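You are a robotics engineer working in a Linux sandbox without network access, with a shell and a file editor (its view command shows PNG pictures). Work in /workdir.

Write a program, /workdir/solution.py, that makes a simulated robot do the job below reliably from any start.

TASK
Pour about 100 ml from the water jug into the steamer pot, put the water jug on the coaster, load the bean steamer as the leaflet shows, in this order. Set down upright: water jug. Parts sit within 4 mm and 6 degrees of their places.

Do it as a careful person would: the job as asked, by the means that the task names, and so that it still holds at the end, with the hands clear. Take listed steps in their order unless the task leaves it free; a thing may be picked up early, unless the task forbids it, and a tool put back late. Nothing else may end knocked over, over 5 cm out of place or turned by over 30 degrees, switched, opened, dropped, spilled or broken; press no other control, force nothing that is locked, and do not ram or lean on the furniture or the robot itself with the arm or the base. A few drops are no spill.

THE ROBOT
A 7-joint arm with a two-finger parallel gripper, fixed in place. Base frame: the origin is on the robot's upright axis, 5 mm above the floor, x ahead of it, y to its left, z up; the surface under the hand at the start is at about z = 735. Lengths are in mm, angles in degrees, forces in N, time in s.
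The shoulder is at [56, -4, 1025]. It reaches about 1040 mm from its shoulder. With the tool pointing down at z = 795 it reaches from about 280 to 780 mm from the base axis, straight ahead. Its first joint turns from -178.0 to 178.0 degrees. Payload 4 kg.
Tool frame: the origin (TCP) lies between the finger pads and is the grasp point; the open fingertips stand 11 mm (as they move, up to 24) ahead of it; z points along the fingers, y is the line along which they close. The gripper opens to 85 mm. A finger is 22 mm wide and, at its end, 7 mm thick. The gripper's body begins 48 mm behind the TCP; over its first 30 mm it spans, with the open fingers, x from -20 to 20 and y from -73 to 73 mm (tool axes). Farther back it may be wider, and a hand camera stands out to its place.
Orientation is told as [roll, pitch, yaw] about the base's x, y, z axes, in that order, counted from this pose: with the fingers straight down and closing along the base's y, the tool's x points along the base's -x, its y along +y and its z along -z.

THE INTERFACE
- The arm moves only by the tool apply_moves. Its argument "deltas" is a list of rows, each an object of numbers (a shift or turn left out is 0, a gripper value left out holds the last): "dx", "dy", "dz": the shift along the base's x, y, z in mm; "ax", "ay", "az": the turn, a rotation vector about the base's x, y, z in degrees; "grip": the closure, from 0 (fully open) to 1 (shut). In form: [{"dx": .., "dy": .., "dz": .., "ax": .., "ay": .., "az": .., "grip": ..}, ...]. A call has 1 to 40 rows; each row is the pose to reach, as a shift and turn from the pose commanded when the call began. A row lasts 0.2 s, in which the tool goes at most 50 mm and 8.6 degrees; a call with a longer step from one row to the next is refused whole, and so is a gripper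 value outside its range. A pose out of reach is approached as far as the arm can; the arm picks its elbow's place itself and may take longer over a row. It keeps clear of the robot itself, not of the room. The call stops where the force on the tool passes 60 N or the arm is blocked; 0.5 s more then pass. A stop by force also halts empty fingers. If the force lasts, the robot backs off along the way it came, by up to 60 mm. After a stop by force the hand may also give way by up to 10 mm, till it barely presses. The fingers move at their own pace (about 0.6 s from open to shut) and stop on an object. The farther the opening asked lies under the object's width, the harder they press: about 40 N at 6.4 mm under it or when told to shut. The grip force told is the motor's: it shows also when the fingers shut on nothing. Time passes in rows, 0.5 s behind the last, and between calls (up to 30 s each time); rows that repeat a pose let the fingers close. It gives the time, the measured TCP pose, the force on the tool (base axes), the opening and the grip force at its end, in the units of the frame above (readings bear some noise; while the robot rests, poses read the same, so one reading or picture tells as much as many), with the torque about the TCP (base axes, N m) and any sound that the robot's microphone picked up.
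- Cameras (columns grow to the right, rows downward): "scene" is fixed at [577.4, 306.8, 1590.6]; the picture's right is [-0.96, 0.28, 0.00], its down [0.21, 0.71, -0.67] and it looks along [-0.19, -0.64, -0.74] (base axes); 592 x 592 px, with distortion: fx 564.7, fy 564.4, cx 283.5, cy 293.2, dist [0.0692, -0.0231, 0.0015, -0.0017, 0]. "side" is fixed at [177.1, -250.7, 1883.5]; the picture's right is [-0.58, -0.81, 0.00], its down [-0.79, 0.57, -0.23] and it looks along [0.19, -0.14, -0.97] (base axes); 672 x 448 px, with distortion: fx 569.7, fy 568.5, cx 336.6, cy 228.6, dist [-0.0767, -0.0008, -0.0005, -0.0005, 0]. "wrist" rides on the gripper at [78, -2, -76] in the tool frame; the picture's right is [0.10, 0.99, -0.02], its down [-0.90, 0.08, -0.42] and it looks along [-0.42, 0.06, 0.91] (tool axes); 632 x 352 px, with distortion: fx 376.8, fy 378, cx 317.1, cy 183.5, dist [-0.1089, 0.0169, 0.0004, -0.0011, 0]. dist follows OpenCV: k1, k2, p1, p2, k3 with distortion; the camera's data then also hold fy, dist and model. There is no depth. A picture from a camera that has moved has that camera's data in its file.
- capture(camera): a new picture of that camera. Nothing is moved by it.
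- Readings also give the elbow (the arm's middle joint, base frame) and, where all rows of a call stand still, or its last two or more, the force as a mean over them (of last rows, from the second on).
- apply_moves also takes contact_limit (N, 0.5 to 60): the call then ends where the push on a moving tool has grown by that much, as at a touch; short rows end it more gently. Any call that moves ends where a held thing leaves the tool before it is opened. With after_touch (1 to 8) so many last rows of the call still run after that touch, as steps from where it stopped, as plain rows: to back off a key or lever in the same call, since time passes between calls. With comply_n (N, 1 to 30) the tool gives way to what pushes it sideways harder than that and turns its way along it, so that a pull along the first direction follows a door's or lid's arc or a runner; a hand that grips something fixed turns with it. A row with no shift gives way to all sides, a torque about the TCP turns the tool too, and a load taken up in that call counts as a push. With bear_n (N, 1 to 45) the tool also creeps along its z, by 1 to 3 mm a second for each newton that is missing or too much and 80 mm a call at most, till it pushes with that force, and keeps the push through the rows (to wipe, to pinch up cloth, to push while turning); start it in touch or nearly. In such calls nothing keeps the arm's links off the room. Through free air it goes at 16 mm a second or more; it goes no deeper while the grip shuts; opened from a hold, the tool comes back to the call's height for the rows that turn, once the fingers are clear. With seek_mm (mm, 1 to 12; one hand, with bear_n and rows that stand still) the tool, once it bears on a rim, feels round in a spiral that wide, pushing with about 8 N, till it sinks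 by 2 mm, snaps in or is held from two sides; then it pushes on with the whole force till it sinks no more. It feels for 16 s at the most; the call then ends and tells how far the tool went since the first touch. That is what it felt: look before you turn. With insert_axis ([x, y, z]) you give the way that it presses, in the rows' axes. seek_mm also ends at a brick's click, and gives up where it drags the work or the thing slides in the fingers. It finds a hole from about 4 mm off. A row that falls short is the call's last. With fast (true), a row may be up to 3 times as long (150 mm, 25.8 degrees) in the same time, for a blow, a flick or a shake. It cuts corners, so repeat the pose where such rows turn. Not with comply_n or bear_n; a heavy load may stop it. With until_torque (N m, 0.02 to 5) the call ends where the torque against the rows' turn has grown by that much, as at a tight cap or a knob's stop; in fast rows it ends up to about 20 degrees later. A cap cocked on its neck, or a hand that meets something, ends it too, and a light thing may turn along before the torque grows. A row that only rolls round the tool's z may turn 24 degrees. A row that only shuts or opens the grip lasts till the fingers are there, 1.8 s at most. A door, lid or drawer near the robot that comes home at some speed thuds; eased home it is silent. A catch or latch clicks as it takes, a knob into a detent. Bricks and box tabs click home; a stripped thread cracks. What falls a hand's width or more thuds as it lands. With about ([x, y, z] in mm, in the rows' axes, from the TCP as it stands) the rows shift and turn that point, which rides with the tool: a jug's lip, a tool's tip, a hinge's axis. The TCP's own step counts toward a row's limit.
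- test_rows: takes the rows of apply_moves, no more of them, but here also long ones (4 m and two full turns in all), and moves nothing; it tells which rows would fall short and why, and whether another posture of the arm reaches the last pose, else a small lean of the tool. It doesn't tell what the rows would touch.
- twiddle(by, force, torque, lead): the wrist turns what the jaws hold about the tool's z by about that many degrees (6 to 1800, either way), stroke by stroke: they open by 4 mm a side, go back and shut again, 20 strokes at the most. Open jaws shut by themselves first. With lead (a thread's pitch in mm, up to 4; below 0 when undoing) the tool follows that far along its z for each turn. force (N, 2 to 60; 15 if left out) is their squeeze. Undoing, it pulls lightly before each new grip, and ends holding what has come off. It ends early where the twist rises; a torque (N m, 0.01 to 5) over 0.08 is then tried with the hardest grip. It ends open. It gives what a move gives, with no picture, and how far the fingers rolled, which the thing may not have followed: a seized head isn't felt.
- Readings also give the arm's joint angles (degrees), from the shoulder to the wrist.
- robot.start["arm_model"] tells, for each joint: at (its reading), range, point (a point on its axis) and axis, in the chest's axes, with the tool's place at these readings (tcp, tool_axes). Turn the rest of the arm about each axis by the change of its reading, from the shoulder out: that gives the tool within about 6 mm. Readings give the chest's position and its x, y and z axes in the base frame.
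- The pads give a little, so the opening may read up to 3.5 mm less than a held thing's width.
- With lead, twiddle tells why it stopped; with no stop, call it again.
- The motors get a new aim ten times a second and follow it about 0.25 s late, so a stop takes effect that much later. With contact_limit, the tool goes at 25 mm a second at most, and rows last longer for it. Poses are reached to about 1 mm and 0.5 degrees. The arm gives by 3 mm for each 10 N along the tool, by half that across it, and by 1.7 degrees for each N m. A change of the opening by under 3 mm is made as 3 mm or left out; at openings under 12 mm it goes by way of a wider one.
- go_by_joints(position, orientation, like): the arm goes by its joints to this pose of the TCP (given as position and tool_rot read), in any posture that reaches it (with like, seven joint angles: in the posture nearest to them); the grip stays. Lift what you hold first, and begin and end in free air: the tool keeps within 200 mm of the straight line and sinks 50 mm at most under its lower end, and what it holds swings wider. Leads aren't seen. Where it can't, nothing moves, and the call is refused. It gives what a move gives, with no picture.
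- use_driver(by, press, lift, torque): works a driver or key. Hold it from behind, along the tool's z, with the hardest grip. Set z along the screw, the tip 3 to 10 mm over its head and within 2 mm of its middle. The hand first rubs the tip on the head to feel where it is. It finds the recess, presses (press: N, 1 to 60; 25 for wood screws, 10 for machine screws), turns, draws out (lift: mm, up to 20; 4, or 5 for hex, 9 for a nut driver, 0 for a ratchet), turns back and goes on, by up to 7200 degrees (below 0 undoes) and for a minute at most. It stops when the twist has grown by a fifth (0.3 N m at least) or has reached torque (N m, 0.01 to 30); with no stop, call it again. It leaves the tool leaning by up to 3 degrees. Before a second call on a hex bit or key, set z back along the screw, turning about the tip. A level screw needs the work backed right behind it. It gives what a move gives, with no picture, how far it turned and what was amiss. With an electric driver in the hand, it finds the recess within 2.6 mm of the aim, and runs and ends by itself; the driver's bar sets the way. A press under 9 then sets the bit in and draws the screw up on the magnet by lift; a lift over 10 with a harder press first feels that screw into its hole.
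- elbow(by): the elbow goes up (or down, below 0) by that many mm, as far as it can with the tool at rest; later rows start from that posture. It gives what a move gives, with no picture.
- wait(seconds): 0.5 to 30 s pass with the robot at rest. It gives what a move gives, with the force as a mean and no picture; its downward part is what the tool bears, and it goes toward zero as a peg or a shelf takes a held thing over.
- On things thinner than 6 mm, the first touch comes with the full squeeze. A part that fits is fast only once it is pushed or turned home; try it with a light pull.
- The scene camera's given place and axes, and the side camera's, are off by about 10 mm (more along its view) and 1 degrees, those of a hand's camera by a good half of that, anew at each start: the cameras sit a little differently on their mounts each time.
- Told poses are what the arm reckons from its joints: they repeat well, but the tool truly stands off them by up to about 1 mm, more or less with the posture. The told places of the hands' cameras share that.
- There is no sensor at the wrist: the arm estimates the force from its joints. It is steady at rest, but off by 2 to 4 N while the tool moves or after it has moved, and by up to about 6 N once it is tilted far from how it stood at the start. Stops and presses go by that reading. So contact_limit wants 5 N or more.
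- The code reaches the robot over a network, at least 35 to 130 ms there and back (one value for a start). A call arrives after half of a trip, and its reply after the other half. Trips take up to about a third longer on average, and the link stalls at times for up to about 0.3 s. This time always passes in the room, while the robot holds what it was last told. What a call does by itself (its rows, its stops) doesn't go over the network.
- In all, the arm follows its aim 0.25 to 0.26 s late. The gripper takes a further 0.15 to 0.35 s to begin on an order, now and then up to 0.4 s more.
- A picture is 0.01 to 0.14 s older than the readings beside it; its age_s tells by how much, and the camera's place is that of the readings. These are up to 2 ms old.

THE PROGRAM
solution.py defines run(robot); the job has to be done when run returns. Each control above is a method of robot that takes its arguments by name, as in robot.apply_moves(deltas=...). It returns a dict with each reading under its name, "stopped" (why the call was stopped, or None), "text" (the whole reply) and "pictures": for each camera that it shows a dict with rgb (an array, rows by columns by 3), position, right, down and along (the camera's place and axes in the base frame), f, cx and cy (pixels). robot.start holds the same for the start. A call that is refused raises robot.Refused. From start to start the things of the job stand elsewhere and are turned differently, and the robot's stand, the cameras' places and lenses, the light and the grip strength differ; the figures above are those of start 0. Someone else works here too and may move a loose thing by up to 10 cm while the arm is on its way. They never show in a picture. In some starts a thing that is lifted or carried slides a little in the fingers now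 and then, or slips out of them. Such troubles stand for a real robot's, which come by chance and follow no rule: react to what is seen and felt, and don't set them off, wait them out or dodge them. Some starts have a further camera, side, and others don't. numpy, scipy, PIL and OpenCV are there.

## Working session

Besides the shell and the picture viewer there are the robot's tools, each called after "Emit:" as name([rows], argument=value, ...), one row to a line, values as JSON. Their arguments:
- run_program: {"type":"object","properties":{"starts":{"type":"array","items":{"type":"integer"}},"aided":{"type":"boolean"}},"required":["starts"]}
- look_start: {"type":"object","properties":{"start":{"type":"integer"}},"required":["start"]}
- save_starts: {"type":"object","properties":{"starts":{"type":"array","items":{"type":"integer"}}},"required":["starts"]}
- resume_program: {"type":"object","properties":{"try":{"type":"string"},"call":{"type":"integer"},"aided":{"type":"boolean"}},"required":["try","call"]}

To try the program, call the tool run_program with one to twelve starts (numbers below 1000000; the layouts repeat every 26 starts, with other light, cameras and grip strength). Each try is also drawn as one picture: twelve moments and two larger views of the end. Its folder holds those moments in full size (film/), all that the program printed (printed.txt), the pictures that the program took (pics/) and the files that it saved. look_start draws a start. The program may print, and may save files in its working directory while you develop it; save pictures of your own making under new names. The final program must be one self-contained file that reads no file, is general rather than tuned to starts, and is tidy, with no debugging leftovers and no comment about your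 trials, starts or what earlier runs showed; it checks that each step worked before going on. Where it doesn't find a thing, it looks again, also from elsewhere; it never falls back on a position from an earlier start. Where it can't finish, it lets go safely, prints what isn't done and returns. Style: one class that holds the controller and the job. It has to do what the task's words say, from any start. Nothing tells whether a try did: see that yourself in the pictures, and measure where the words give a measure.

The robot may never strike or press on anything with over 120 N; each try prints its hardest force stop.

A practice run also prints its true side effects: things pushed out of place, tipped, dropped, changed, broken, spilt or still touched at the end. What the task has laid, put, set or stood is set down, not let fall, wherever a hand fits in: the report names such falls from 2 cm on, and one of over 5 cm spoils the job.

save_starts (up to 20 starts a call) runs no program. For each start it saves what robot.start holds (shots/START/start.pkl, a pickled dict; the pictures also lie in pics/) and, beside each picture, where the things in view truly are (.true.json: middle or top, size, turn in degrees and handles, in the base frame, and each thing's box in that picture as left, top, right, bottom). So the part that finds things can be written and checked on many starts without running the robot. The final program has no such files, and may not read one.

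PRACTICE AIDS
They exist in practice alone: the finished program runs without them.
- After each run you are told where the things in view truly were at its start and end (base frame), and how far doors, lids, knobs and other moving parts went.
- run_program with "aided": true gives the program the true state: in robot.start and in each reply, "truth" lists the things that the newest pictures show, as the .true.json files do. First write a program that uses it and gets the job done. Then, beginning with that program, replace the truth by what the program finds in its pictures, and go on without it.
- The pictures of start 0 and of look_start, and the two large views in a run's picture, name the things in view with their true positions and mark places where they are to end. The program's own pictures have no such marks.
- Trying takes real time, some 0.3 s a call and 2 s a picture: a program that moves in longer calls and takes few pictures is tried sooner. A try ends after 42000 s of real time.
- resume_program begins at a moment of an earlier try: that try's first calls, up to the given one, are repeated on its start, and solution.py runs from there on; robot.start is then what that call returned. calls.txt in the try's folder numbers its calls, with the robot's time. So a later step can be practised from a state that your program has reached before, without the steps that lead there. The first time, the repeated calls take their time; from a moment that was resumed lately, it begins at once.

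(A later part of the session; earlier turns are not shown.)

```bash
cd /workdir; cat dev/looks.py; cat dev/grasps.py
```

```text
    # ------------------------------------------------------------ looking

    def snap(self):
        picture = self.robot.capture(camera="wrist")["pictures"]["wrist"]
        return remounted(make_view(picture, pose_of(self.reading), self.opening), self.mount_error)

    def picture_from(self, stations):
        """A picture from the first (camera place, tool axes) that the arm reaches with room to spare; or None."""
        posts = self.posts()
        for camera, axes in stations:
            position = camera - axes @ (self.camera_place + self.mount_error[:3])
            if self.room_on_way(position, axes, 85.0, posts) > 20:
                self.travel(position, axes)
                if self.opening < 80:
                    self.set_opening(85.0)
                return self.snap()
        return None

    def look(self, target, distance, yaws=None, lean=0.0):
        """A picture of a point from above it, or from as near above it as the arm gets."""
        yaws = self.azimuth(target) + np.array([0, 40, -40, 80, -80]) if yaws is None else yaws
        tilt = bearing([self.camera_axes[2, 2], -self.camera_axes[0, 2]])
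        view = self.picture_from((target - (distance + back) * tool_axes(yaw, lean + more)[:, 2],
                                  tool_axes(yaw, lean + more + tilt))
                                 for more in (0, 6, -6, 12, -12, 20, -20, 28) for back in (0, 35, 70) for yaw in yaws)
        if view is None:
            raise RuntimeError("the camera can't be brought over a thing")
        return view

    def survey(self, again=False):
        """Pictures of the whole table from a high arc round the robot; again takes them from other places."""
        stations = [(angle, 450, 36) for angle in (50, 25, 0, -25, -50)]
        if again:
            stations = [(angle, 450, pitch) for angle in (-62, -37, -12, 12, 37, 62) for pitch in (15, 42)]
        views = [self.picture_from((at_height(self.shoulder + radius * heading(self.ahead + angle), self.table + 500),
                                    tool_axes(self.ahead + angle, pitch - less)) for less in (0, 5, 10))
                 for angle, radius, pitch in stations]
        self.overview = [view for view in views if view is not None]

    def whole_table(self, height=0.0):
        return level_grid(at_height(self.shoulder + 550 * heading(self.ahead), self.table + height), 660, 2.0)

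    def calibrate_camera(self):
        """Find the wrist camera's true mounting and the table's height from views of the basket's holes."""
        self.mount_error = np.zeros(6)
        self.go_by_joints(at_height(self.shoulder + 450 * heading(self.ahead), self.table + 370), tool_axes(self.ahead))
        self.survey(again=bool(self.overview))
        found = [(view, match_holes(view, self.table + 4)) for view in self.overview]
        view, holes = max(found, key=lambda pair: len(pair[1][0]) if pair[1] else 0)
        if holes is None:
            raise RuntimeError("the basket isn't in sight")
        floor = level_pattern(view, holes, self.table + 4)[0]
        sightings = []
        for yaw, pitch, roll, aside in ((0, 25, 0, 0), (0, 25, 27, -80), (80, 5, -8, 70), (80, 48, -10, 0),
                                        (0, 25, -27, 80), (-80, 5, 8, -70), (-80, 48, 10, 0), (0, 20, 0, 0)):
            choices = [tool_axes(self.azimuth(floor) + share * yaw, pitch, roll) for share in (1, 0.75, 0.5)]
            view = self.picture_from((floor - axes @ self.camera_axes @ [aside, -10, 280], axes) for axes in choices)
            holes = view and match_holes(view, floor[2], floor)
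            if holes:
                sightings.append((view, holes))
        if len(sightings) < 5:
            raise RuntimeError("too few pictures show the basket's holes")
        error, floor, misfit = calibrate(sightings, floor[2])
        if misfit.max() > 5:
            raise RuntimeError("the pictures of the basket disagree")
        self.mount_error, self.table = error, floor[2] - 4
        self.overview = [remounted(view, error) for view in self.overview]
        self.things["basket"] = fit_basket(remounted(sightings[-1][0], error), floor - 4 * UP)

    def inspect_round(self, name, place):
        """Look down on the pot, lid, coaster or jug near a place."""
        places, fit, height, least = ROUND_THINGS[name]
        view = self.look(place + height * UP, 250)
        fits = [fit([view], near) for near in places([view], level_grid(place, 230, 2.0))[:3]]
        fits = [fit for fit in fits
                if fit.quality > least and (name != "pot" or fit_basket(view, fit.middle, 20) is None)]
        return max(fits, key=lambda fit: fit.quality, default=None), view

    def inspect_basket(self, name, place):
        view = self.look(place, 260)
        if self.divided:
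            return fit_divided_basket(view, at_height(place, self.table + 60), self.things[name].yaw), view
        for height in sorted((self.table, self.table + 60), key=lambda z: abs(z - place[2])):
            basket = fit_basket(view, at_height(place, height))
            if basket:
                return basket, view
        return None, view

    def inspect_divider(self, name, place):
        azimuth = self.azimuth(place)
        yaw = azimuth + wrap(self.things[name].yaw - azimuth, 180) if name in self.things else azimuth
        view = self.look(place, 230, [yaw, yaw + 90, yaw - 90])
        fits = [settle([view], divider_model(DIVIDERS[name]), middle, yaw, "xya")
                for middle, yaw, quality in find_dividers([view], level_grid(place, 220, 1.5), DIVIDERS[name])[:3]
                if quality > 0.25]
        return next((fit for fit in fits if fit.quality > 0.2), None), view

    def inspect_bundle(self, name, place):
        """The bundle nearest to a place, on the table or in the basket, that isn't one of the others."""
        view, fits = self.look(place, 220), []
        for height, loose in ((14, True), (64 + BUNDLE_HEIGHT, False)):
            grid = level_grid(at_height(place, self.table + height), 160, 1.5)
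            fits += [settle([view], BUNDLE, rough.middle, rough.yaw, "xya") for rough in find_bundles([view], grid)[:6]
                     if self.in_basket(rough.middle) != loose and self.may_be(name, rough.middle)]
        fits = [fit for fit in fits if fit.quality > 0.25]
        return min(fits, key=lambda fit: level_distance(fit.middle, place), default=None), view

    def in_basket(self, place):
        return level_distance(place, self.things["basket"].middle) < 90

    def may_be(self, name, place):
        """Whether no other bundle is known to lie at a place."""
        return all(level_distance(place, self.things[other].middle) > 18
                   for other in BUNDLES if other in self.things and other != name)

    def likely_places(self, name):
        """Where the overview suggests that a thing is."""
        if name in ROUND_THINGS:
            return ROUND_THINGS[name][0](self.overview, self.whole_table())[:2]
        if name in DIVIDERS:
            known = [self.things[other] for other in DIVIDERS if other in self.things]
            return [divider.middle
                    for divider in find_dividers(self.overview, self.whole_table(48), DIVIDERS[name])[:2] + known]
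        if name in BUNDLES:
            return [middle for middle, _, quality in find_bundles(self.overview, self.whole_table(14))
                    if quality > 0.17 and not self.in_basket(middle) and self.may_be(name, middle)][:3]
        grids = [self.whole_table(height) for height in (0, 60)]
        return [place for grid in grids
                for place in best_places(ring_score(self.overview, grid + 60 * UP, 80.5), grid, 0.45)[:2]]

    def places_to_try(self, name):
        """Where a thing was last seen, then where pictures from more and more viewpoints suggest it."""
        if name in self.things:
            yield self.things[name].middle
            if name in SEATS and self.things["basket"].middle[2] > self.table + 30:
                yield self.things["basket"].middle + SEATS[name] * UP
            self.survey()
        yield from self.likely_places(name)
        self.overview += [self.look(at_height(self.things[other].middle, self.table), 430)
                          for other in ("coaster", "jug", "pot") if other in self.things]
        yield from self.likely_places(name)
        self.survey(again=True)
        yield from self.likely_places(name)

    def locate(self, name):
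        """See where a thing is now, from right above it. Gives the thing and the picture."""
        inspect = (self.inspect_round if name in ROUND_THINGS else self.inspect_divider if name in DIVIDERS
                   else self.inspect_bundle if name in BUNDLES else self.inspect_basket)
        for place in self.places_to_try(name):
            for _ in range(4):
                if not 280 < level_distance(place, self.shoulder) < 990:
                    break
                thing, view = inspect(name, place)
                if thing is None:
                    break
                self.things[name] = thing
                if level_distance(thing.middle, place) < (4 if name in DIVIDERS else 20):
                    return thing, view
                place = thing.middle
        raise RuntimeError(f"the {name} isn't in sight")

    def find_things(self):
        for name in ("lid", "pot", *DIVIDERS, "jug", "coaster", *BUNDLES):
            if name not in self.things:
                self.locate(name)
        self.board = np.array([np.r_[self.things[name].middle, 135] for name in DIVIDERS])


# ---------------------------------------------------------------- grasps and room for the hand

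def fingertip(opening):
    """How far the fingertips stand ahead of the TCP."""
    return np.interp(opening, [28, 60, 85], [23.6, 19.5, 11.0])


def hand_balls(opening):
    """The hand as balls: x, y, z and radius in the tool frame."""
    half, tip = opening / 2, fingertip(opening)
    bend = np.array([0, half + 17, tip - 53, 15])
    knuckle = np.array([0, 46 + opening / 8, -66 - opening / 4, 14])
    side = np.array([(x, half + 4 + depth / 8, tip - depth, 5 + depth / 10) for x in (-5, 5) for depth in (5, 17, 30)]
                    + [bend, (bend + knuckle) / 2, knuckle, (0, 15, -66, 18), (55, 28, -147, 22)])
    body = [(0, 0, -100, 37), (0, 0, -135, 38), (0, 0, -175, 38), (0, 0, -220, 38), (83, 0, -90, 21),
            (-38, 0, -100, 20), (-38, 0, -118, 20)]
    return np.vstack([side, side * [1, -1, 1, 1], body])


def posts_of(name, thing):
    """A thing as upright posts: x, y, top and radius."""
    shapes = {"pot": [(0, 70, 83), (98, 60, 28), (-98, 60, 28)], "basket": [(0, 60, 83), (98, 50, 28), (-98, 50, 28)],
              "lid": [(0, 14, 84), (0, 28, 55), (0, 56, 18)], "coaster": [(0, 6, 48)],
              "jug": [(0, 95, 41), (-30, 95, 17), (48, 89, 12), (61, 89, 12)],
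              "divider": [(along, 0, 3) for along in range(-75, 76, 10)],
              "bundle": [(along, 12, 13) for along in (-19, -7, 7, 19)]}
    return np.array([np.r_[thing.middle + along * heading(thing.yaw) + top * UP, radius]
                     for along, top, radius in shapes[name.split()[-1]]])


def hand_room(position, axes, opening, posts):
    """The least distance between the hand and any post."""
    balls = hand_balls(opening)
    centres = position + balls[:, :3] @ axes.T
    beside = np.maximum(level_distance(centres[:, None], posts) - posts[:, 3], 0)
    over = np.maximum(centres[:, 2:] - posts[:, 2], 0)
    return (np.hypot(beside, over) - balls[:, 3:]).min()


def floor_room(own, posts):
    """The least level distance between two sets of posts."""
    return (level_distance(own[:, None], posts) - posts[:, 3] - own[:, 3:]).min()


def carried(grasp, thing, middle, yaw):
    """The grasp once the thing in it has been taken to another middle and yaw."""
    swing = turn([0, 0, yaw - thing.yaw])
    return grasp._replace(position=middle + swing @ (grasp.position - thing.middle), axes=swing @ grasp.axes)


def way_out(axes):
    """How opened fingers leave a thing. From the side they sink a little, so that a handle can't hang on them."""
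    return HOVER * UP if axes[2, 2] < -0.5 else -42 * heading(bearing(axes[:, 2])) - 4 * UP


def handle_grasp(jug):
    """From the side, with one finger between the jug and its handle."""
    axes = turn(3.0 * heading(jug.yaw + 90)) @ tool_axes(jug.yaw + 90, SIDE_PITCH)
    return Grasp(jug.middle + 64 * heading(jug.yaw) + 50 * UP - 15 * axes[:, 2], axes, 19.0, 0.0, 10.0)


def body_grasp(jug, angle):
    """Round the jug's body, coming from the side at an angle to its handle."""
    axes = tool_axes(jug.yaw + angle, SIDE_PITCH)
    return Grasp(jug.middle + 64 * UP - 6 * axes[:, 2], axes, 85.0, 70.0, 76.0)


def wall_grasp(basket, angle, side, pitch):
    axes = tool_axes(basket.yaw + angle + side, pitch)
    return Grasp(basket.middle + 80.5 * heading(basket.yaw + angle) + 45 * UP - 10 * axes[:, 2], axes, 22.0, 0.0, 4.0)


def divider_grasp(divider, end, pitch):
    """Beside the slot, so that the camera sees one end."""
    axes = tool_axes(divider.yaw + end, pitch)
    return Grasp(divider.middle + 17 * heading(divider.yaw + end) - 9 * UP - 15 * axes[:, 2], axes, 16.0, 0.0, 4.0)


def knob_grasp(lid, yaw, pitch):
    axes = tool_axes(yaw, pitch)
    return Grasp(lid.middle + 46 * UP - 12 * axes[:, 2], axes, 55.0, 0.0, 34.0)


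def bundle_grasp(bundle, angle, pitch, roll, opening=35.0):
    """Across the bundle (angle 0 or 180) or over its ends (90 or -90), with the fingertips just off the surface."""
    axes = tool_axes(bundle.yaw + angle, pitch, roll)
    opening, squeeze, width = (74.0, 55.0, 59.0) if angle % 180 else (opening, 19.5, 23.5)
    droop = 11 * abs(axes[2, 0]) + (opening / 2 + 6) * abs(axes[2, 1])
    depth = min(8.0, (BUNDLE_HEIGHT - 1.5 - droop) / -axes[2, 2])
    return Grasp(bundle.middle + (depth - fingertip(width)) * axes[:, 2], axes, opening, squeeze, width)


def lean_in_basket(basket, middle, yaw):
    """The roll at which the hand passes between the rim and the dividers on its way to a bundle's middle."""
    outward = basket.yaw + 45 + 90 * np.floor((bearing(middle - basket.middle) - basket.yaw) / 90)
    aside = (middle - basket.middle - 40 * heading(outward)) @ heading(yaw + 90)
    return float(np.clip(np.degrees(np.arctan(aside / 45)), -20, 20))
```

```bash
cd /workdir; cat dev/job.py
```

```text
    # ------------------------------------------------------------ making room

    def bundle_choice(self, name, upright=False, **changed):
        """The arguments of the best grasp of a bundle; upright allows only those fit for loading."""
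        bundle = self.things[name]
        choices = []
        for angle in (0, 180) if upright else (0, 180, 90, -90):
            twist = abs(wrap(bundle.yaw + angle - self.azimuth(bundle.middle))) / 180
            for pitch in (0,) if upright else (0, 10, -10, 20, -20, 30, -30, 40, -40, 48):
                for roll in (0,) if upright else (0, 8, -8) if angle % 180 else (0, 8, -8, 16, -16):
                    choices.append((twist + abs(pitch) / 10 + abs(roll) / 4 + angle % 180 / 45, (angle, pitch, roll)))
        return self.choose(name, bundle_grasp, choices, **changed)

    def take_bundle(self, name, view, arguments):
        bundle = self.things[name]
        self.take(name, bundle_grasp, arguments, lambda close: refit_bundle([view, close], bundle))
        back = UP if self.in_basket(bundle.middle) else -self.axes[:, 2]
        self.glide(self.position + 15 * UP + 25 * back, speed=40)

    def free_place(self, name, grasp):
        """A middle and yaw on the open table, to which a grasp can take a bundle."""
        bundle = self.things[name]
        posts = np.vstack([self.posts((name,)), self.board, np.r_[self.things["coaster"].middle, 85]])
        spots = [at_height(self.shoulder + radius * heading(self.azimuth(self.things["pot"].middle) + angle),
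                           self.table + BUNDLE_HEIGHT)
                 for radius in range(560, 330, -20) for angle in range(-30, 46, 5)]
        start = self.above(grasp.position, grasp.axes), grasp.axes
        for spot in sorted(spots, key=lambda spot: -min(floor_room(np.r_[spot, 30][None], posts), 55)):
            for swing in (0, 30, -30, 60, -60, 90, -90, 120, -120):
                yaw = bundle.yaw + self.azimuth(spot) - self.azimuth(bundle.middle) + swing
                there = carried(grasp, bundle, spot, yaw)
                way = self.arc(start, (self.above(there.position, there.axes), there.axes), np.linspace(0.1, 1, 10))
                if self.room_for(name, there) > 10 and all(self.posture(*pose) is not None for pose in way):
                    return spot, yaw
        raise RuntimeError(f"there is no free place for the {name}")

    def shift_bundle(self, name, view):
        """Move a bundle to the open table, where the hand can take it from straight above."""
        arguments = self.bundle_choice(name)
        self.take_bundle(name, view, arguments)
        bundle = self.things[name]
        spot, yaw = self.free_place(name, self.held)
        self.set_down(carried(self.held, bundle, spot, yaw))
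        self.things[name] = bundle._replace(middle=spot, yaw=yaw)

    def make_room(self, **changed):
        """Shift the bundles that would be under things in their new places, or shut in by them."""
        new_posts = np.vstack([posts_of(*item) for item in changed.items()])
        for name in BUNDLES:
            blocking = floor_room(posts_of(name, self.things[name]), new_posts[:1]) < 3
            if (blocking or self.bundle_choice(name, **changed) is None) and self.bundle_choice(name):
                self.shift_bundle(name, self.locate(name)[1])

    # ------------------------------------------------------------ the water

    def side_room(self, grasp):
        """Room for a side grasp of the jug. The wrist has to stay between the robot and the jug, off the walls."""
        if abs(wrap(bearing(grasp.axes[:, 2]) - self.azimuth(grasp.position))) > 30:
            return -100.0
        return self.room_for("jug", grasp)

    def inspect_jug(self):
        """Locate the jug; the first time, also read how much water it holds."""
        jug, view = self.locate("jug")
        if self.water_at_start is None:
            views = [view, self.look(jug.middle + 50 * UP, 230, lean=24)]
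            level, clearness = water_level(views, settle(views, JUG, jug.middle, jug.yaw, "xyza").middle, lowest=20.0)
            if clearness < 0.05:
                raise RuntimeError("the water's level can't be read")
            self.water_at_start = water_volume(level)
        return jug

    def grip_jug(self, grasp_of, arguments):
        jug = self.things["jug"]
        self.take("jug", grasp_of, arguments, lambda view: settle([view], JUG, jug.middle, jug.yaw))

    def turn_jug(self, jug):
        """Take the jug round its body and turn it on the spot, so that its handle can be reached."""
        plans = []
        for angle in (55, 45, 35, -35, -45, -55):
            grasp = body_grasp(jug, angle)
            for slant in (0, 8, -8, 16, -16, 22, -22):
                turned = jug._replace(yaw=self.azimuth(jug.middle) - 90 + slant)
                room = min(map(self.side_room, (grasp, body_grasp(turned, angle), handle_grasp(turned))))
                plans.append((min(room, 12) - abs(slant) / 10, angle, turned))
        room, angle, turned = max(plans, key=lambda plan: plan[0])
        self.grip_jug(body_grasp, (angle,) if room > 0 else None)
        there = carried(self.held, self.things["jug"], turned.middle, turned.yaw)
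        self.glide(self.position + 10 * UP, speed=20)
        self.glide(there.position + 10 * UP, there.axes, spin=18)
        self.lower(there.position, there.axes, speed=6)
        self.release()
        self.things["jug"] = turned

    def parked_jug(self):
        """The jug as it is to stand on the coaster."""
        middle = self.things["coaster"].middle + 6 * UP
        jugs = [Sighting(middle, self.azimuth(middle) - 90 + slant, 1.0) for slant in (-5, 5, -15, 15, -25)]
        return max(jugs, key=lambda jug: min(self.side_room(handle_grasp(jug)), 12))

    def take_jug(self):
        self.locate("coaster")
        self.make_room(jug=self.parked_jug())
        jug = self.inspect_jug()
        if self.side_room(handle_grasp(jug)) < 4:
            self.turn_jug(jug)
            self.inspect_jug()
        self.grip_jug(handle_grasp, ())
        self.glide(self.position + 30 * UP, speed=30)

    def glance(self, name):
        """With the jug in hand, look past it to see where the pot or the coaster is now. Gives the picture."""
        places, fit, _, _ = ROUND_THINGS[name]
        for _ in range(4):
            known = self.things[name].middle
            axes = turn([0, 0, self.azimuth(known) - 25 - bearing(self.held.axes[:, 2])]) @ self.held.axes
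            sights = [axes @ self.camera_axes @ [0.45, rise, 1] for rise in (0.15, 0.05, -0.05, -0.15)]
            stands = [known + sight * 310 / sight[2] - axes @ self.camera_place for sight in sights]
            stand = next((stand for stand in stands if self.posture(stand, axes) is not None), stands[-1])
            self.travel(stand, axes, **GENTLY)
            view = self.snap()
            nearby = [near for near in places([view], level_grid(known, 200, 2.0)) if level_distance(near, known) < 125]
            seen = max((fit([view], near) for near in [known] + nearby[:2]), key=lambda fit: fit.quality)
            if seen.quality < 0.25:
                break
            if level_distance(seen.middle, known) < 4:
                return view
            self.things[name] = seen
        raise RuntimeError(f"the {name} isn't where it was seen")

    def pouring_poses(self, lip, yaw, tilts):
        """Tool poses that keep the jug's spout low over the pot, and its base over the pot as well, for the drips."""
        pot, poses = self.things["pot"].middle, []
        for tilt in tilts:
            axes = (turn(-tilt * heading(yaw)) @ turn([0, 0, yaw - self.things["jug"].yaw - 90]) @ self.held.axes)
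            base = 70 + np.interp(tilt, [0, 20, 52, 62, 75], [35, 15, -10, -5, 6])
            height = base + max(JUG_HEIGHT * np.cos(np.radians(tilt)) - 13 * np.sin(np.radians(tilt)), 8)
            poses.append((pot + 28 * heading(yaw + 90) + height * UP - axes @ lip, axes))
        return poses

    def bring_jug_over_pot(self):
        """Gives the spout's place in the tool frame and the hand's yaw. Looks twice if the pot doesn't show below."""
        for _ in range(2):
            jug = self.seen_in_hand("jug", JUG, self.glance("pot"))
            lip = self.axes.T @ (jug.middle - 46 * heading(jug.yaw) + JUG_HEIGHT * UP - self.position)
            pot = self.things["pot"]
            yaw = min(self.azimuth(pot.middle) - np.array([20, 30, 40, 50, 60]),
                      key=lambda yaw: sum(self.posture(*pose) is None
                                          for pose in self.pouring_poses(lip, yaw, range(0, 81, 10))))
            self.travel(*self.pouring_poses(lip, yaw, [0])[0], **GENTLY)
            seen = settle([self.snap()], POT, pot.middle, pot.yaw)
            if seen.quality > 0.12 and level_distance(seen.middle, pot.middle) < 6:
                break
        return lip, yaw

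    def tip_jug(self, lip, yaw, keep):
        """Tip the jug so far that it keeps so many millilitres, and right it again."""
        tilts = np.arange(88.0, 5.0, -0.5)
        brim, last = np.interp([self.water_at_start + 25, keep], [volume_kept(tilt) for tilt in tilts], tilts)
        flowing = np.r_[brim + (last - brim) * eased(3.2), np.full(9, last), last + (brim - last) * eased(1.4)]
        for part in (brim * eased(brim / 16), flowing, np.r_[np.full(5, brim), brim * (1 - eased(brim / 20))]):
            self.follow(self.pouring_poses(lip, yaw, part))
        self.reading = self.robot.wait(seconds=2.0)

    def pour(self):
        self.locate("pot")
        self.take_jug()
        keep = self.water_at_start - PORTION
        for _ in range(3):
            self.tip_jug(*self.bring_jug_over_pot(), keep)
            views = [self.snap(), self.glance("pot")]
            level, clearness = max((water_level([view], self.seen_in_hand("jug", JUG, view).middle, 4.0) for view in views),
                                   key=lambda pair: pair[1])
            missing = PORTION - self.water_at_start + water_volume(level)
            if missing < 8 or clearness < 0.06:
                return
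            keep -= min(missing, 12)
        raise RuntimeError("too little water came out")

    def park_jug(self):
        """Stand the jug on the coaster, and again if it is then seen off the middle."""
        for limit in (3.0, 4.0, 10.0):
            if not self.held:
                self.take_jug()
            self.glance("coaster")
            goal = self.parked_jug()
            there = carried(self.held, self.things["jug"], goal.middle, goal.yaw)
            self.travel(there.position + 35 * UP, there.axes, **GENTLY)
            position = self.position + goal.middle - self.seen_in_hand("jug", JUG, self.snap()).middle
            self.glide(position + 18 * UP, there.axes, speed=30)
            if self.lower(position, there.axes, over=8.0) > 12:
                raise RuntimeError("something is in the way on the coaster")
            self.release()
            self.things["jug"] = goal
            jug, view = self.locate("jug")
            if level_distance(jug.middle, settle([view], COASTER, self.things["coaster"].middle).middle) < limit:
                return
        raise RuntimeError("the jug isn't in the middle of the coaster")

    # ------------------------------------------------------------ the steamer

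    def stack_basket(self):
        """Set the basket on the pot, with their handles in line."""
        if self.things["basket"].middle[2] < self.table + 30:
            pot, _ = self.locate("pot")
            self.make_room(basket=pot._replace(middle=pot.middle + 60 * UP))
        pot, (basket, _) = self.things["pot"], self.locate("basket")
        azimuth = self.azimuth(basket.middle)
        choices = [(abs(wrap(basket.yaw + angle - azimuth - 135)) / 90 + abs(wrap(basket.yaw + angle + side - azimuth)) / 90
                    + pitch / 3, (angle, side, pitch))
                   for angle in (45, 135, -45, -135) for side in (90, -90) for pitch in (0, 12, 24)]
        self.take("basket", wall_grasp, self.choose("basket", wall_grasp, choices),
                  lambda view: fit_basket(view, basket.middle, 30, basket.yaw))
        basket = self.things["basket"]
        goal = Sighting(pot.middle + 60 * UP, basket.yaw + wrap(pot.yaw - basket.yaw, 180), 1.0)
        there = carried(self.held, basket, goal.middle, goal.yaw)
        self.glide(self.position + 30 * UP, speed=30)
        self.travel(there.position + 30 * UP, there.axes, **GENTLY)
        for _ in range(2):
            view = self.snap()
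            floor = goal.middle + (self.position[2] - there.position[2] + 4) * UP
            holes = match_holes(view, floor[2], floor, 30, least=20)
            if holes is None:
                raise RuntimeError("the basket sits badly in the fingers")
            middle, axes = pattern_pose(view, holes, floor[2])
            yaw = bearing(axes[:, 0])
            swing = turn([0, 0, yaw + wrap(goal.yaw - yaw, 90)]) @ axes.T
            there = there._replace(position=goal.middle + 4 * UP + swing @ (self.position - middle), axes=swing @ self.axes)
            self.glide(there.position + 18 * UP, there.axes, speed=40)
        if abs(self.lower(there.position, there.axes, over=7.0)) > 5:
            raise RuntimeError("the basket didn't sink into the pot")
        self.release()
        self.things["basket"] = goal
        basket, _ = self.locate("basket")
        if np.linalg.norm(basket.middle - goal.middle) > 3.5 or abs(wrap(basket.yaw - goal.yaw, 180)) > 4:
            raise RuntimeError("the basket sits askew on the pot")

    def press(self, point, yaw):
        """Press on a point with the shut fingertips. Tells how far above the point they were stopped."""
        position, axes = point + fingertip(0) * UP, tool_axes(yaw)
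        self.glide(position + 32 * UP, axes)
        if self.opening > 2:
            self.set_opening(0)
        height = self.lower(position, axes, speed=14, force=10.0)
        self.glide(position + 32 * UP, axes)
        return height

    def lower_divider(self, name, angle):
        """Lower the held divider into its guides; where it catches, try a little to either side. Gives its place."""
        divider = self.lined_up(name)
        for aside in (0.0, 0.0, 2.5, -2.5):
            basket = self.things["basket"]
            azimuth = self.azimuth(basket.middle)
            yaw = azimuth + wrap(basket.yaw + angle - azimuth, 180)
            there = carried(self.held, divider, basket.middle + SEATS[name] * UP, yaw)
            self.travel(there.position + 75 * UP, there.axes)
            view = self.snap()
            fresh = fit_basket(view, basket.middle, near_yaw=basket.yaw)
            if fresh is None:
                raise RuntimeError(f"the {name} isn't over the basket")
            self.things["basket"] = fresh
            goal = Sighting(fresh.middle + SEATS[name] * UP, yaw + fresh.yaw - basket.yaw, 1.0)
            slide = self.slide_seen(divider, divider_end_model(DIVIDERS[name]), view)
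            there = carried(self.held, divider, goal.middle + (aside - slide) * heading(goal.yaw), goal.yaw)
            self.glide(there.position + 66 * UP, there.axes, speed=60)
            if self.lower(there.position, there.axes, over=6.0, speed=14, force=8.0) < 24:
                return goal
            self.glide(there.position + 66 * UP, speed=40)
        raise RuntimeError(f"the {name} doesn't go into its guides")

    def insert_divider(self, name, angle):
        """Slide a divider into the basket's guides, at an angle to the handles, and feel that both ends are down."""
        divider, _ = self.locate(name)
        choices = [(abs(wrap(divider.yaw + end - self.azimuth(divider.middle))) / 90 + abs(pitch) / 4, (end, pitch))
                   for end in (0, 180) for pitch in (0, 8, -8, 16, -16, 24, 32)]
        arguments = min(choices)[1] if self.in_basket(divider.middle) else self.choose(name, divider_grasp, choices)
        self.take(name, divider_grasp, arguments, partial(confirmed, model=divider_model(DIVIDERS[name]), thing=divider))
        self.glide(self.position + 30 * UP, speed=30)
        goal = self.lower_divider(name, angle)
        self.release()
        heights = [self.press(goal.middle + along * heading(goal.yaw), goal.yaw) for along in (35, -35)]
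        if max(heights) > 2:
            heights = [self.press(goal.middle + along * heading(goal.yaw), goal.yaw) for along in (0, 35, -35)][1:]
        self.things[name] = goal._replace(middle=goal.middle + np.mean(heights) * UP)
        if max(np.abs(heights)) > 3:
            raise RuntimeError(f"the {name} isn't down in its guides")
        self.divided = all(self.in_basket(self.things[other].middle) for other in DIVIDERS)

    def see_basket(self, view):
        """Where a picture shows the basket, once the dividers are in."""
        basket = fit_divided_basket(view, *self.things["basket"][:2])
        if basket is None:
            raise RuntimeError("the basket isn't where it was seen")
        self.things["basket"] = basket
        return basket

    def bundle_place(self, angle):
        """A bundle as it is to lie along the basket's wall, with the yaw that is handier for the arm."""
        basket = self.things["basket"]
        azimuth, outward = self.azimuth(basket.middle), basket.yaw + angle
        return Sighting(basket.middle + BUNDLE_RING * heading(outward) + (4 + BUNDLE_HEIGHT) * UP,
                        azimuth + wrap(outward + 90 - azimuth, 180), 1.0)

    def laying_pose(self, name, angle):
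        """The tool's pose for the held bundle. The leaning hand sets it on an edge, from which it rolls into place."""
        goal, yaw, _ = self.bundle_place(angle)
        axes = tool_axes(yaw, 0, lean_in_basket(self.things["basket"], goal, yaw))
        swing = axes @ self.held.axes.T
        middle = goal + BUNDLE_HEIGHT * at_height(swing @ UP, 0)
        return middle + swing @ (self.held.position - self.lined_up(name).middle), axes

    def lay_bundle(self, name, angle):
        """Lower the held bundle into its quarter; where it catches, allow for how it is seen in the fingers."""
        for share in (0.0, 0.6, 1.0):
            position, axes = self.laying_pose(name, angle)
            self.travel(position + 68 * UP, axes)
            view, known = self.snap(), self.things["basket"]
            if level_distance(self.see_basket(view).middle, known.middle) < 2:
                self.things["basket"] = known
            position, axes = self.laying_pose(name, angle)
            position -= share * self.slide_seen(self.lined_up(name), BUNDLE, view) * axes[:, 0]
            self.glide(position + 64 * UP, axes, speed=60)
            if self.lower(position, axes, speed=15, force=6.0) < 10:
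                self.release(29.0)
                self.things[name] = self.bundle_place(angle)
                return
        raise RuntimeError(f"the {name} doesn't go down into its quarter")

    def check_bundles(self):
        """See that no bundle was pushed aside by a later one."""
        view = self.locate("basket")[1]
        for name, angle in BUNDLES.items():
            goal = self.bundle_place(angle)
            seen = settle([view], BUNDLE, goal.middle, goal.yaw, "xya")
            if seen.quality < 0.2 or level_distance(seen.middle, goal.middle) > 3 or abs(seen.yaw - goal.yaw) > 4.5:
                self.load_bundle(name, angle)

    def load_bundle(self, name, angle):
        """Lay a bundle in the quarter at an angle to the handles, and lay it anew till it is seen in its place."""
        for _ in range(5):
            bundle, view = self.locate(name)
            if self.in_basket(bundle.middle):
                basket = self.see_basket(view)
                goal = self.bundle_place(angle)
                if level_distance(bundle.middle, goal.middle) < 2.3 and abs(wrap(bundle.yaw - goal.yaw, 180)) < 3.5:
                    return
                end = 180 * (abs(wrap(bundle.yaw - self.azimuth(bundle.middle))) > 90)
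                self.take_bundle(name, view, (end, 0, lean_in_basket(basket, bundle.middle, bundle.yaw + end), 30.0))
            elif self.bundle_choice(name, upright=True):
                self.take_bundle(name, view, self.bundle_choice(name, upright=True))
            else:
                self.shift_bundle(name, view)
                continue
            self.lay_bundle(name, angle)
        raise RuntimeError(f"the {name} doesn't stay in its place")

    def close_lid(self):
        """Put the lid on, feel that it is down, and see that it is in the middle."""
        lid, _ = self.locate("lid")
        choices = [(pitch / 5 + abs(slant) / 45, (self.azimuth(lid.middle) + slant, pitch))
                   for slant in (0, 45, -45, 90) for pitch in (0, 8, 16, 24, 32)]
        self.take("lid", knob_grasp, self.choose("lid", knob_grasp, choices), lambda view: fit_lid([view], lid.middle))
        self.glide(self.position + 30 * UP, speed=30)
        lid, basket = self.things["lid"], self.things["basket"]
        yaw = lid.yaw + self.azimuth(basket.middle) - self.azimuth(lid.middle)
        there = carried(self.held, lid, basket.middle + SEATS["lid"] * UP, yaw)
        self.travel(there.position + 32 * UP, there.axes, **GENTLY)
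        view = self.snap()
        seen = fit_divided_basket(view, basket.middle, basket.yaw)
        if seen and level_distance(seen.middle, basket.middle) > 3:
            basket = self.things["basket"] = seen
        goal = basket.middle + SEATS["lid"] * UP
        position = self.position + goal - self.seen_in_hand("lid", LID, view).middle
        self.glide(position + 22 * UP, there.axes, speed=40)
        if self.lower(position, there.axes, over=7.0) > 16:
            raise RuntimeError("the lid doesn't go down on the basket")
        self.release()
        height = self.press(goal + 56 * UP, self.azimuth(goal))
        self.things["lid"] = lid._replace(middle=goal + height * UP)
        lid, _ = self.locate("lid")
        if abs(height) > 2.5 or level_distance(lid.middle, goal) > 3.5:
            raise RuntimeError("the lid sits askew")

    # ------------------------------------------------------------ the job

    def attempt(self, what, step):
        for _ in range(4):
            try:
                step()
                return True
            except (RuntimeError, self.robot.Refused) as trouble:
                print(f"Trying to {what}: {trouble}.")
                self.let_go()
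        return False

    def steps(self):
        return [("calibrate the camera", self.calibrate_camera), ("find the things", self.find_things),
                ("pour the water", self.pour), ("put the jug on the coaster", self.park_jug),
                ("set the basket on the pot", self.stack_basket),
                *((f"put in the {name}", partial(self.insert_divider, name, angle))
                  for name, angle in zip(DIVIDERS, (90, 0))),
                *((f"lay in the {name}", partial(self.load_bundle, name, angle)) for name, angle in BUNDLES.items()),
                ("check the bundles", self.check_bundles),
                ("put on the lid", self.close_lid)]

    def run(self):
        steps = self.steps()
        for index, (what, step) in enumerate(steps):
            if not self.attempt(what, step):
                print("Not done: " + "; ".join(what for what, _ in steps[index:]) + ".")
                return
        print("The water is poured, the jug is on the coaster and the steamer is loaded.")


def run(robot):
    BeanSteamerJob(robot).run()
```

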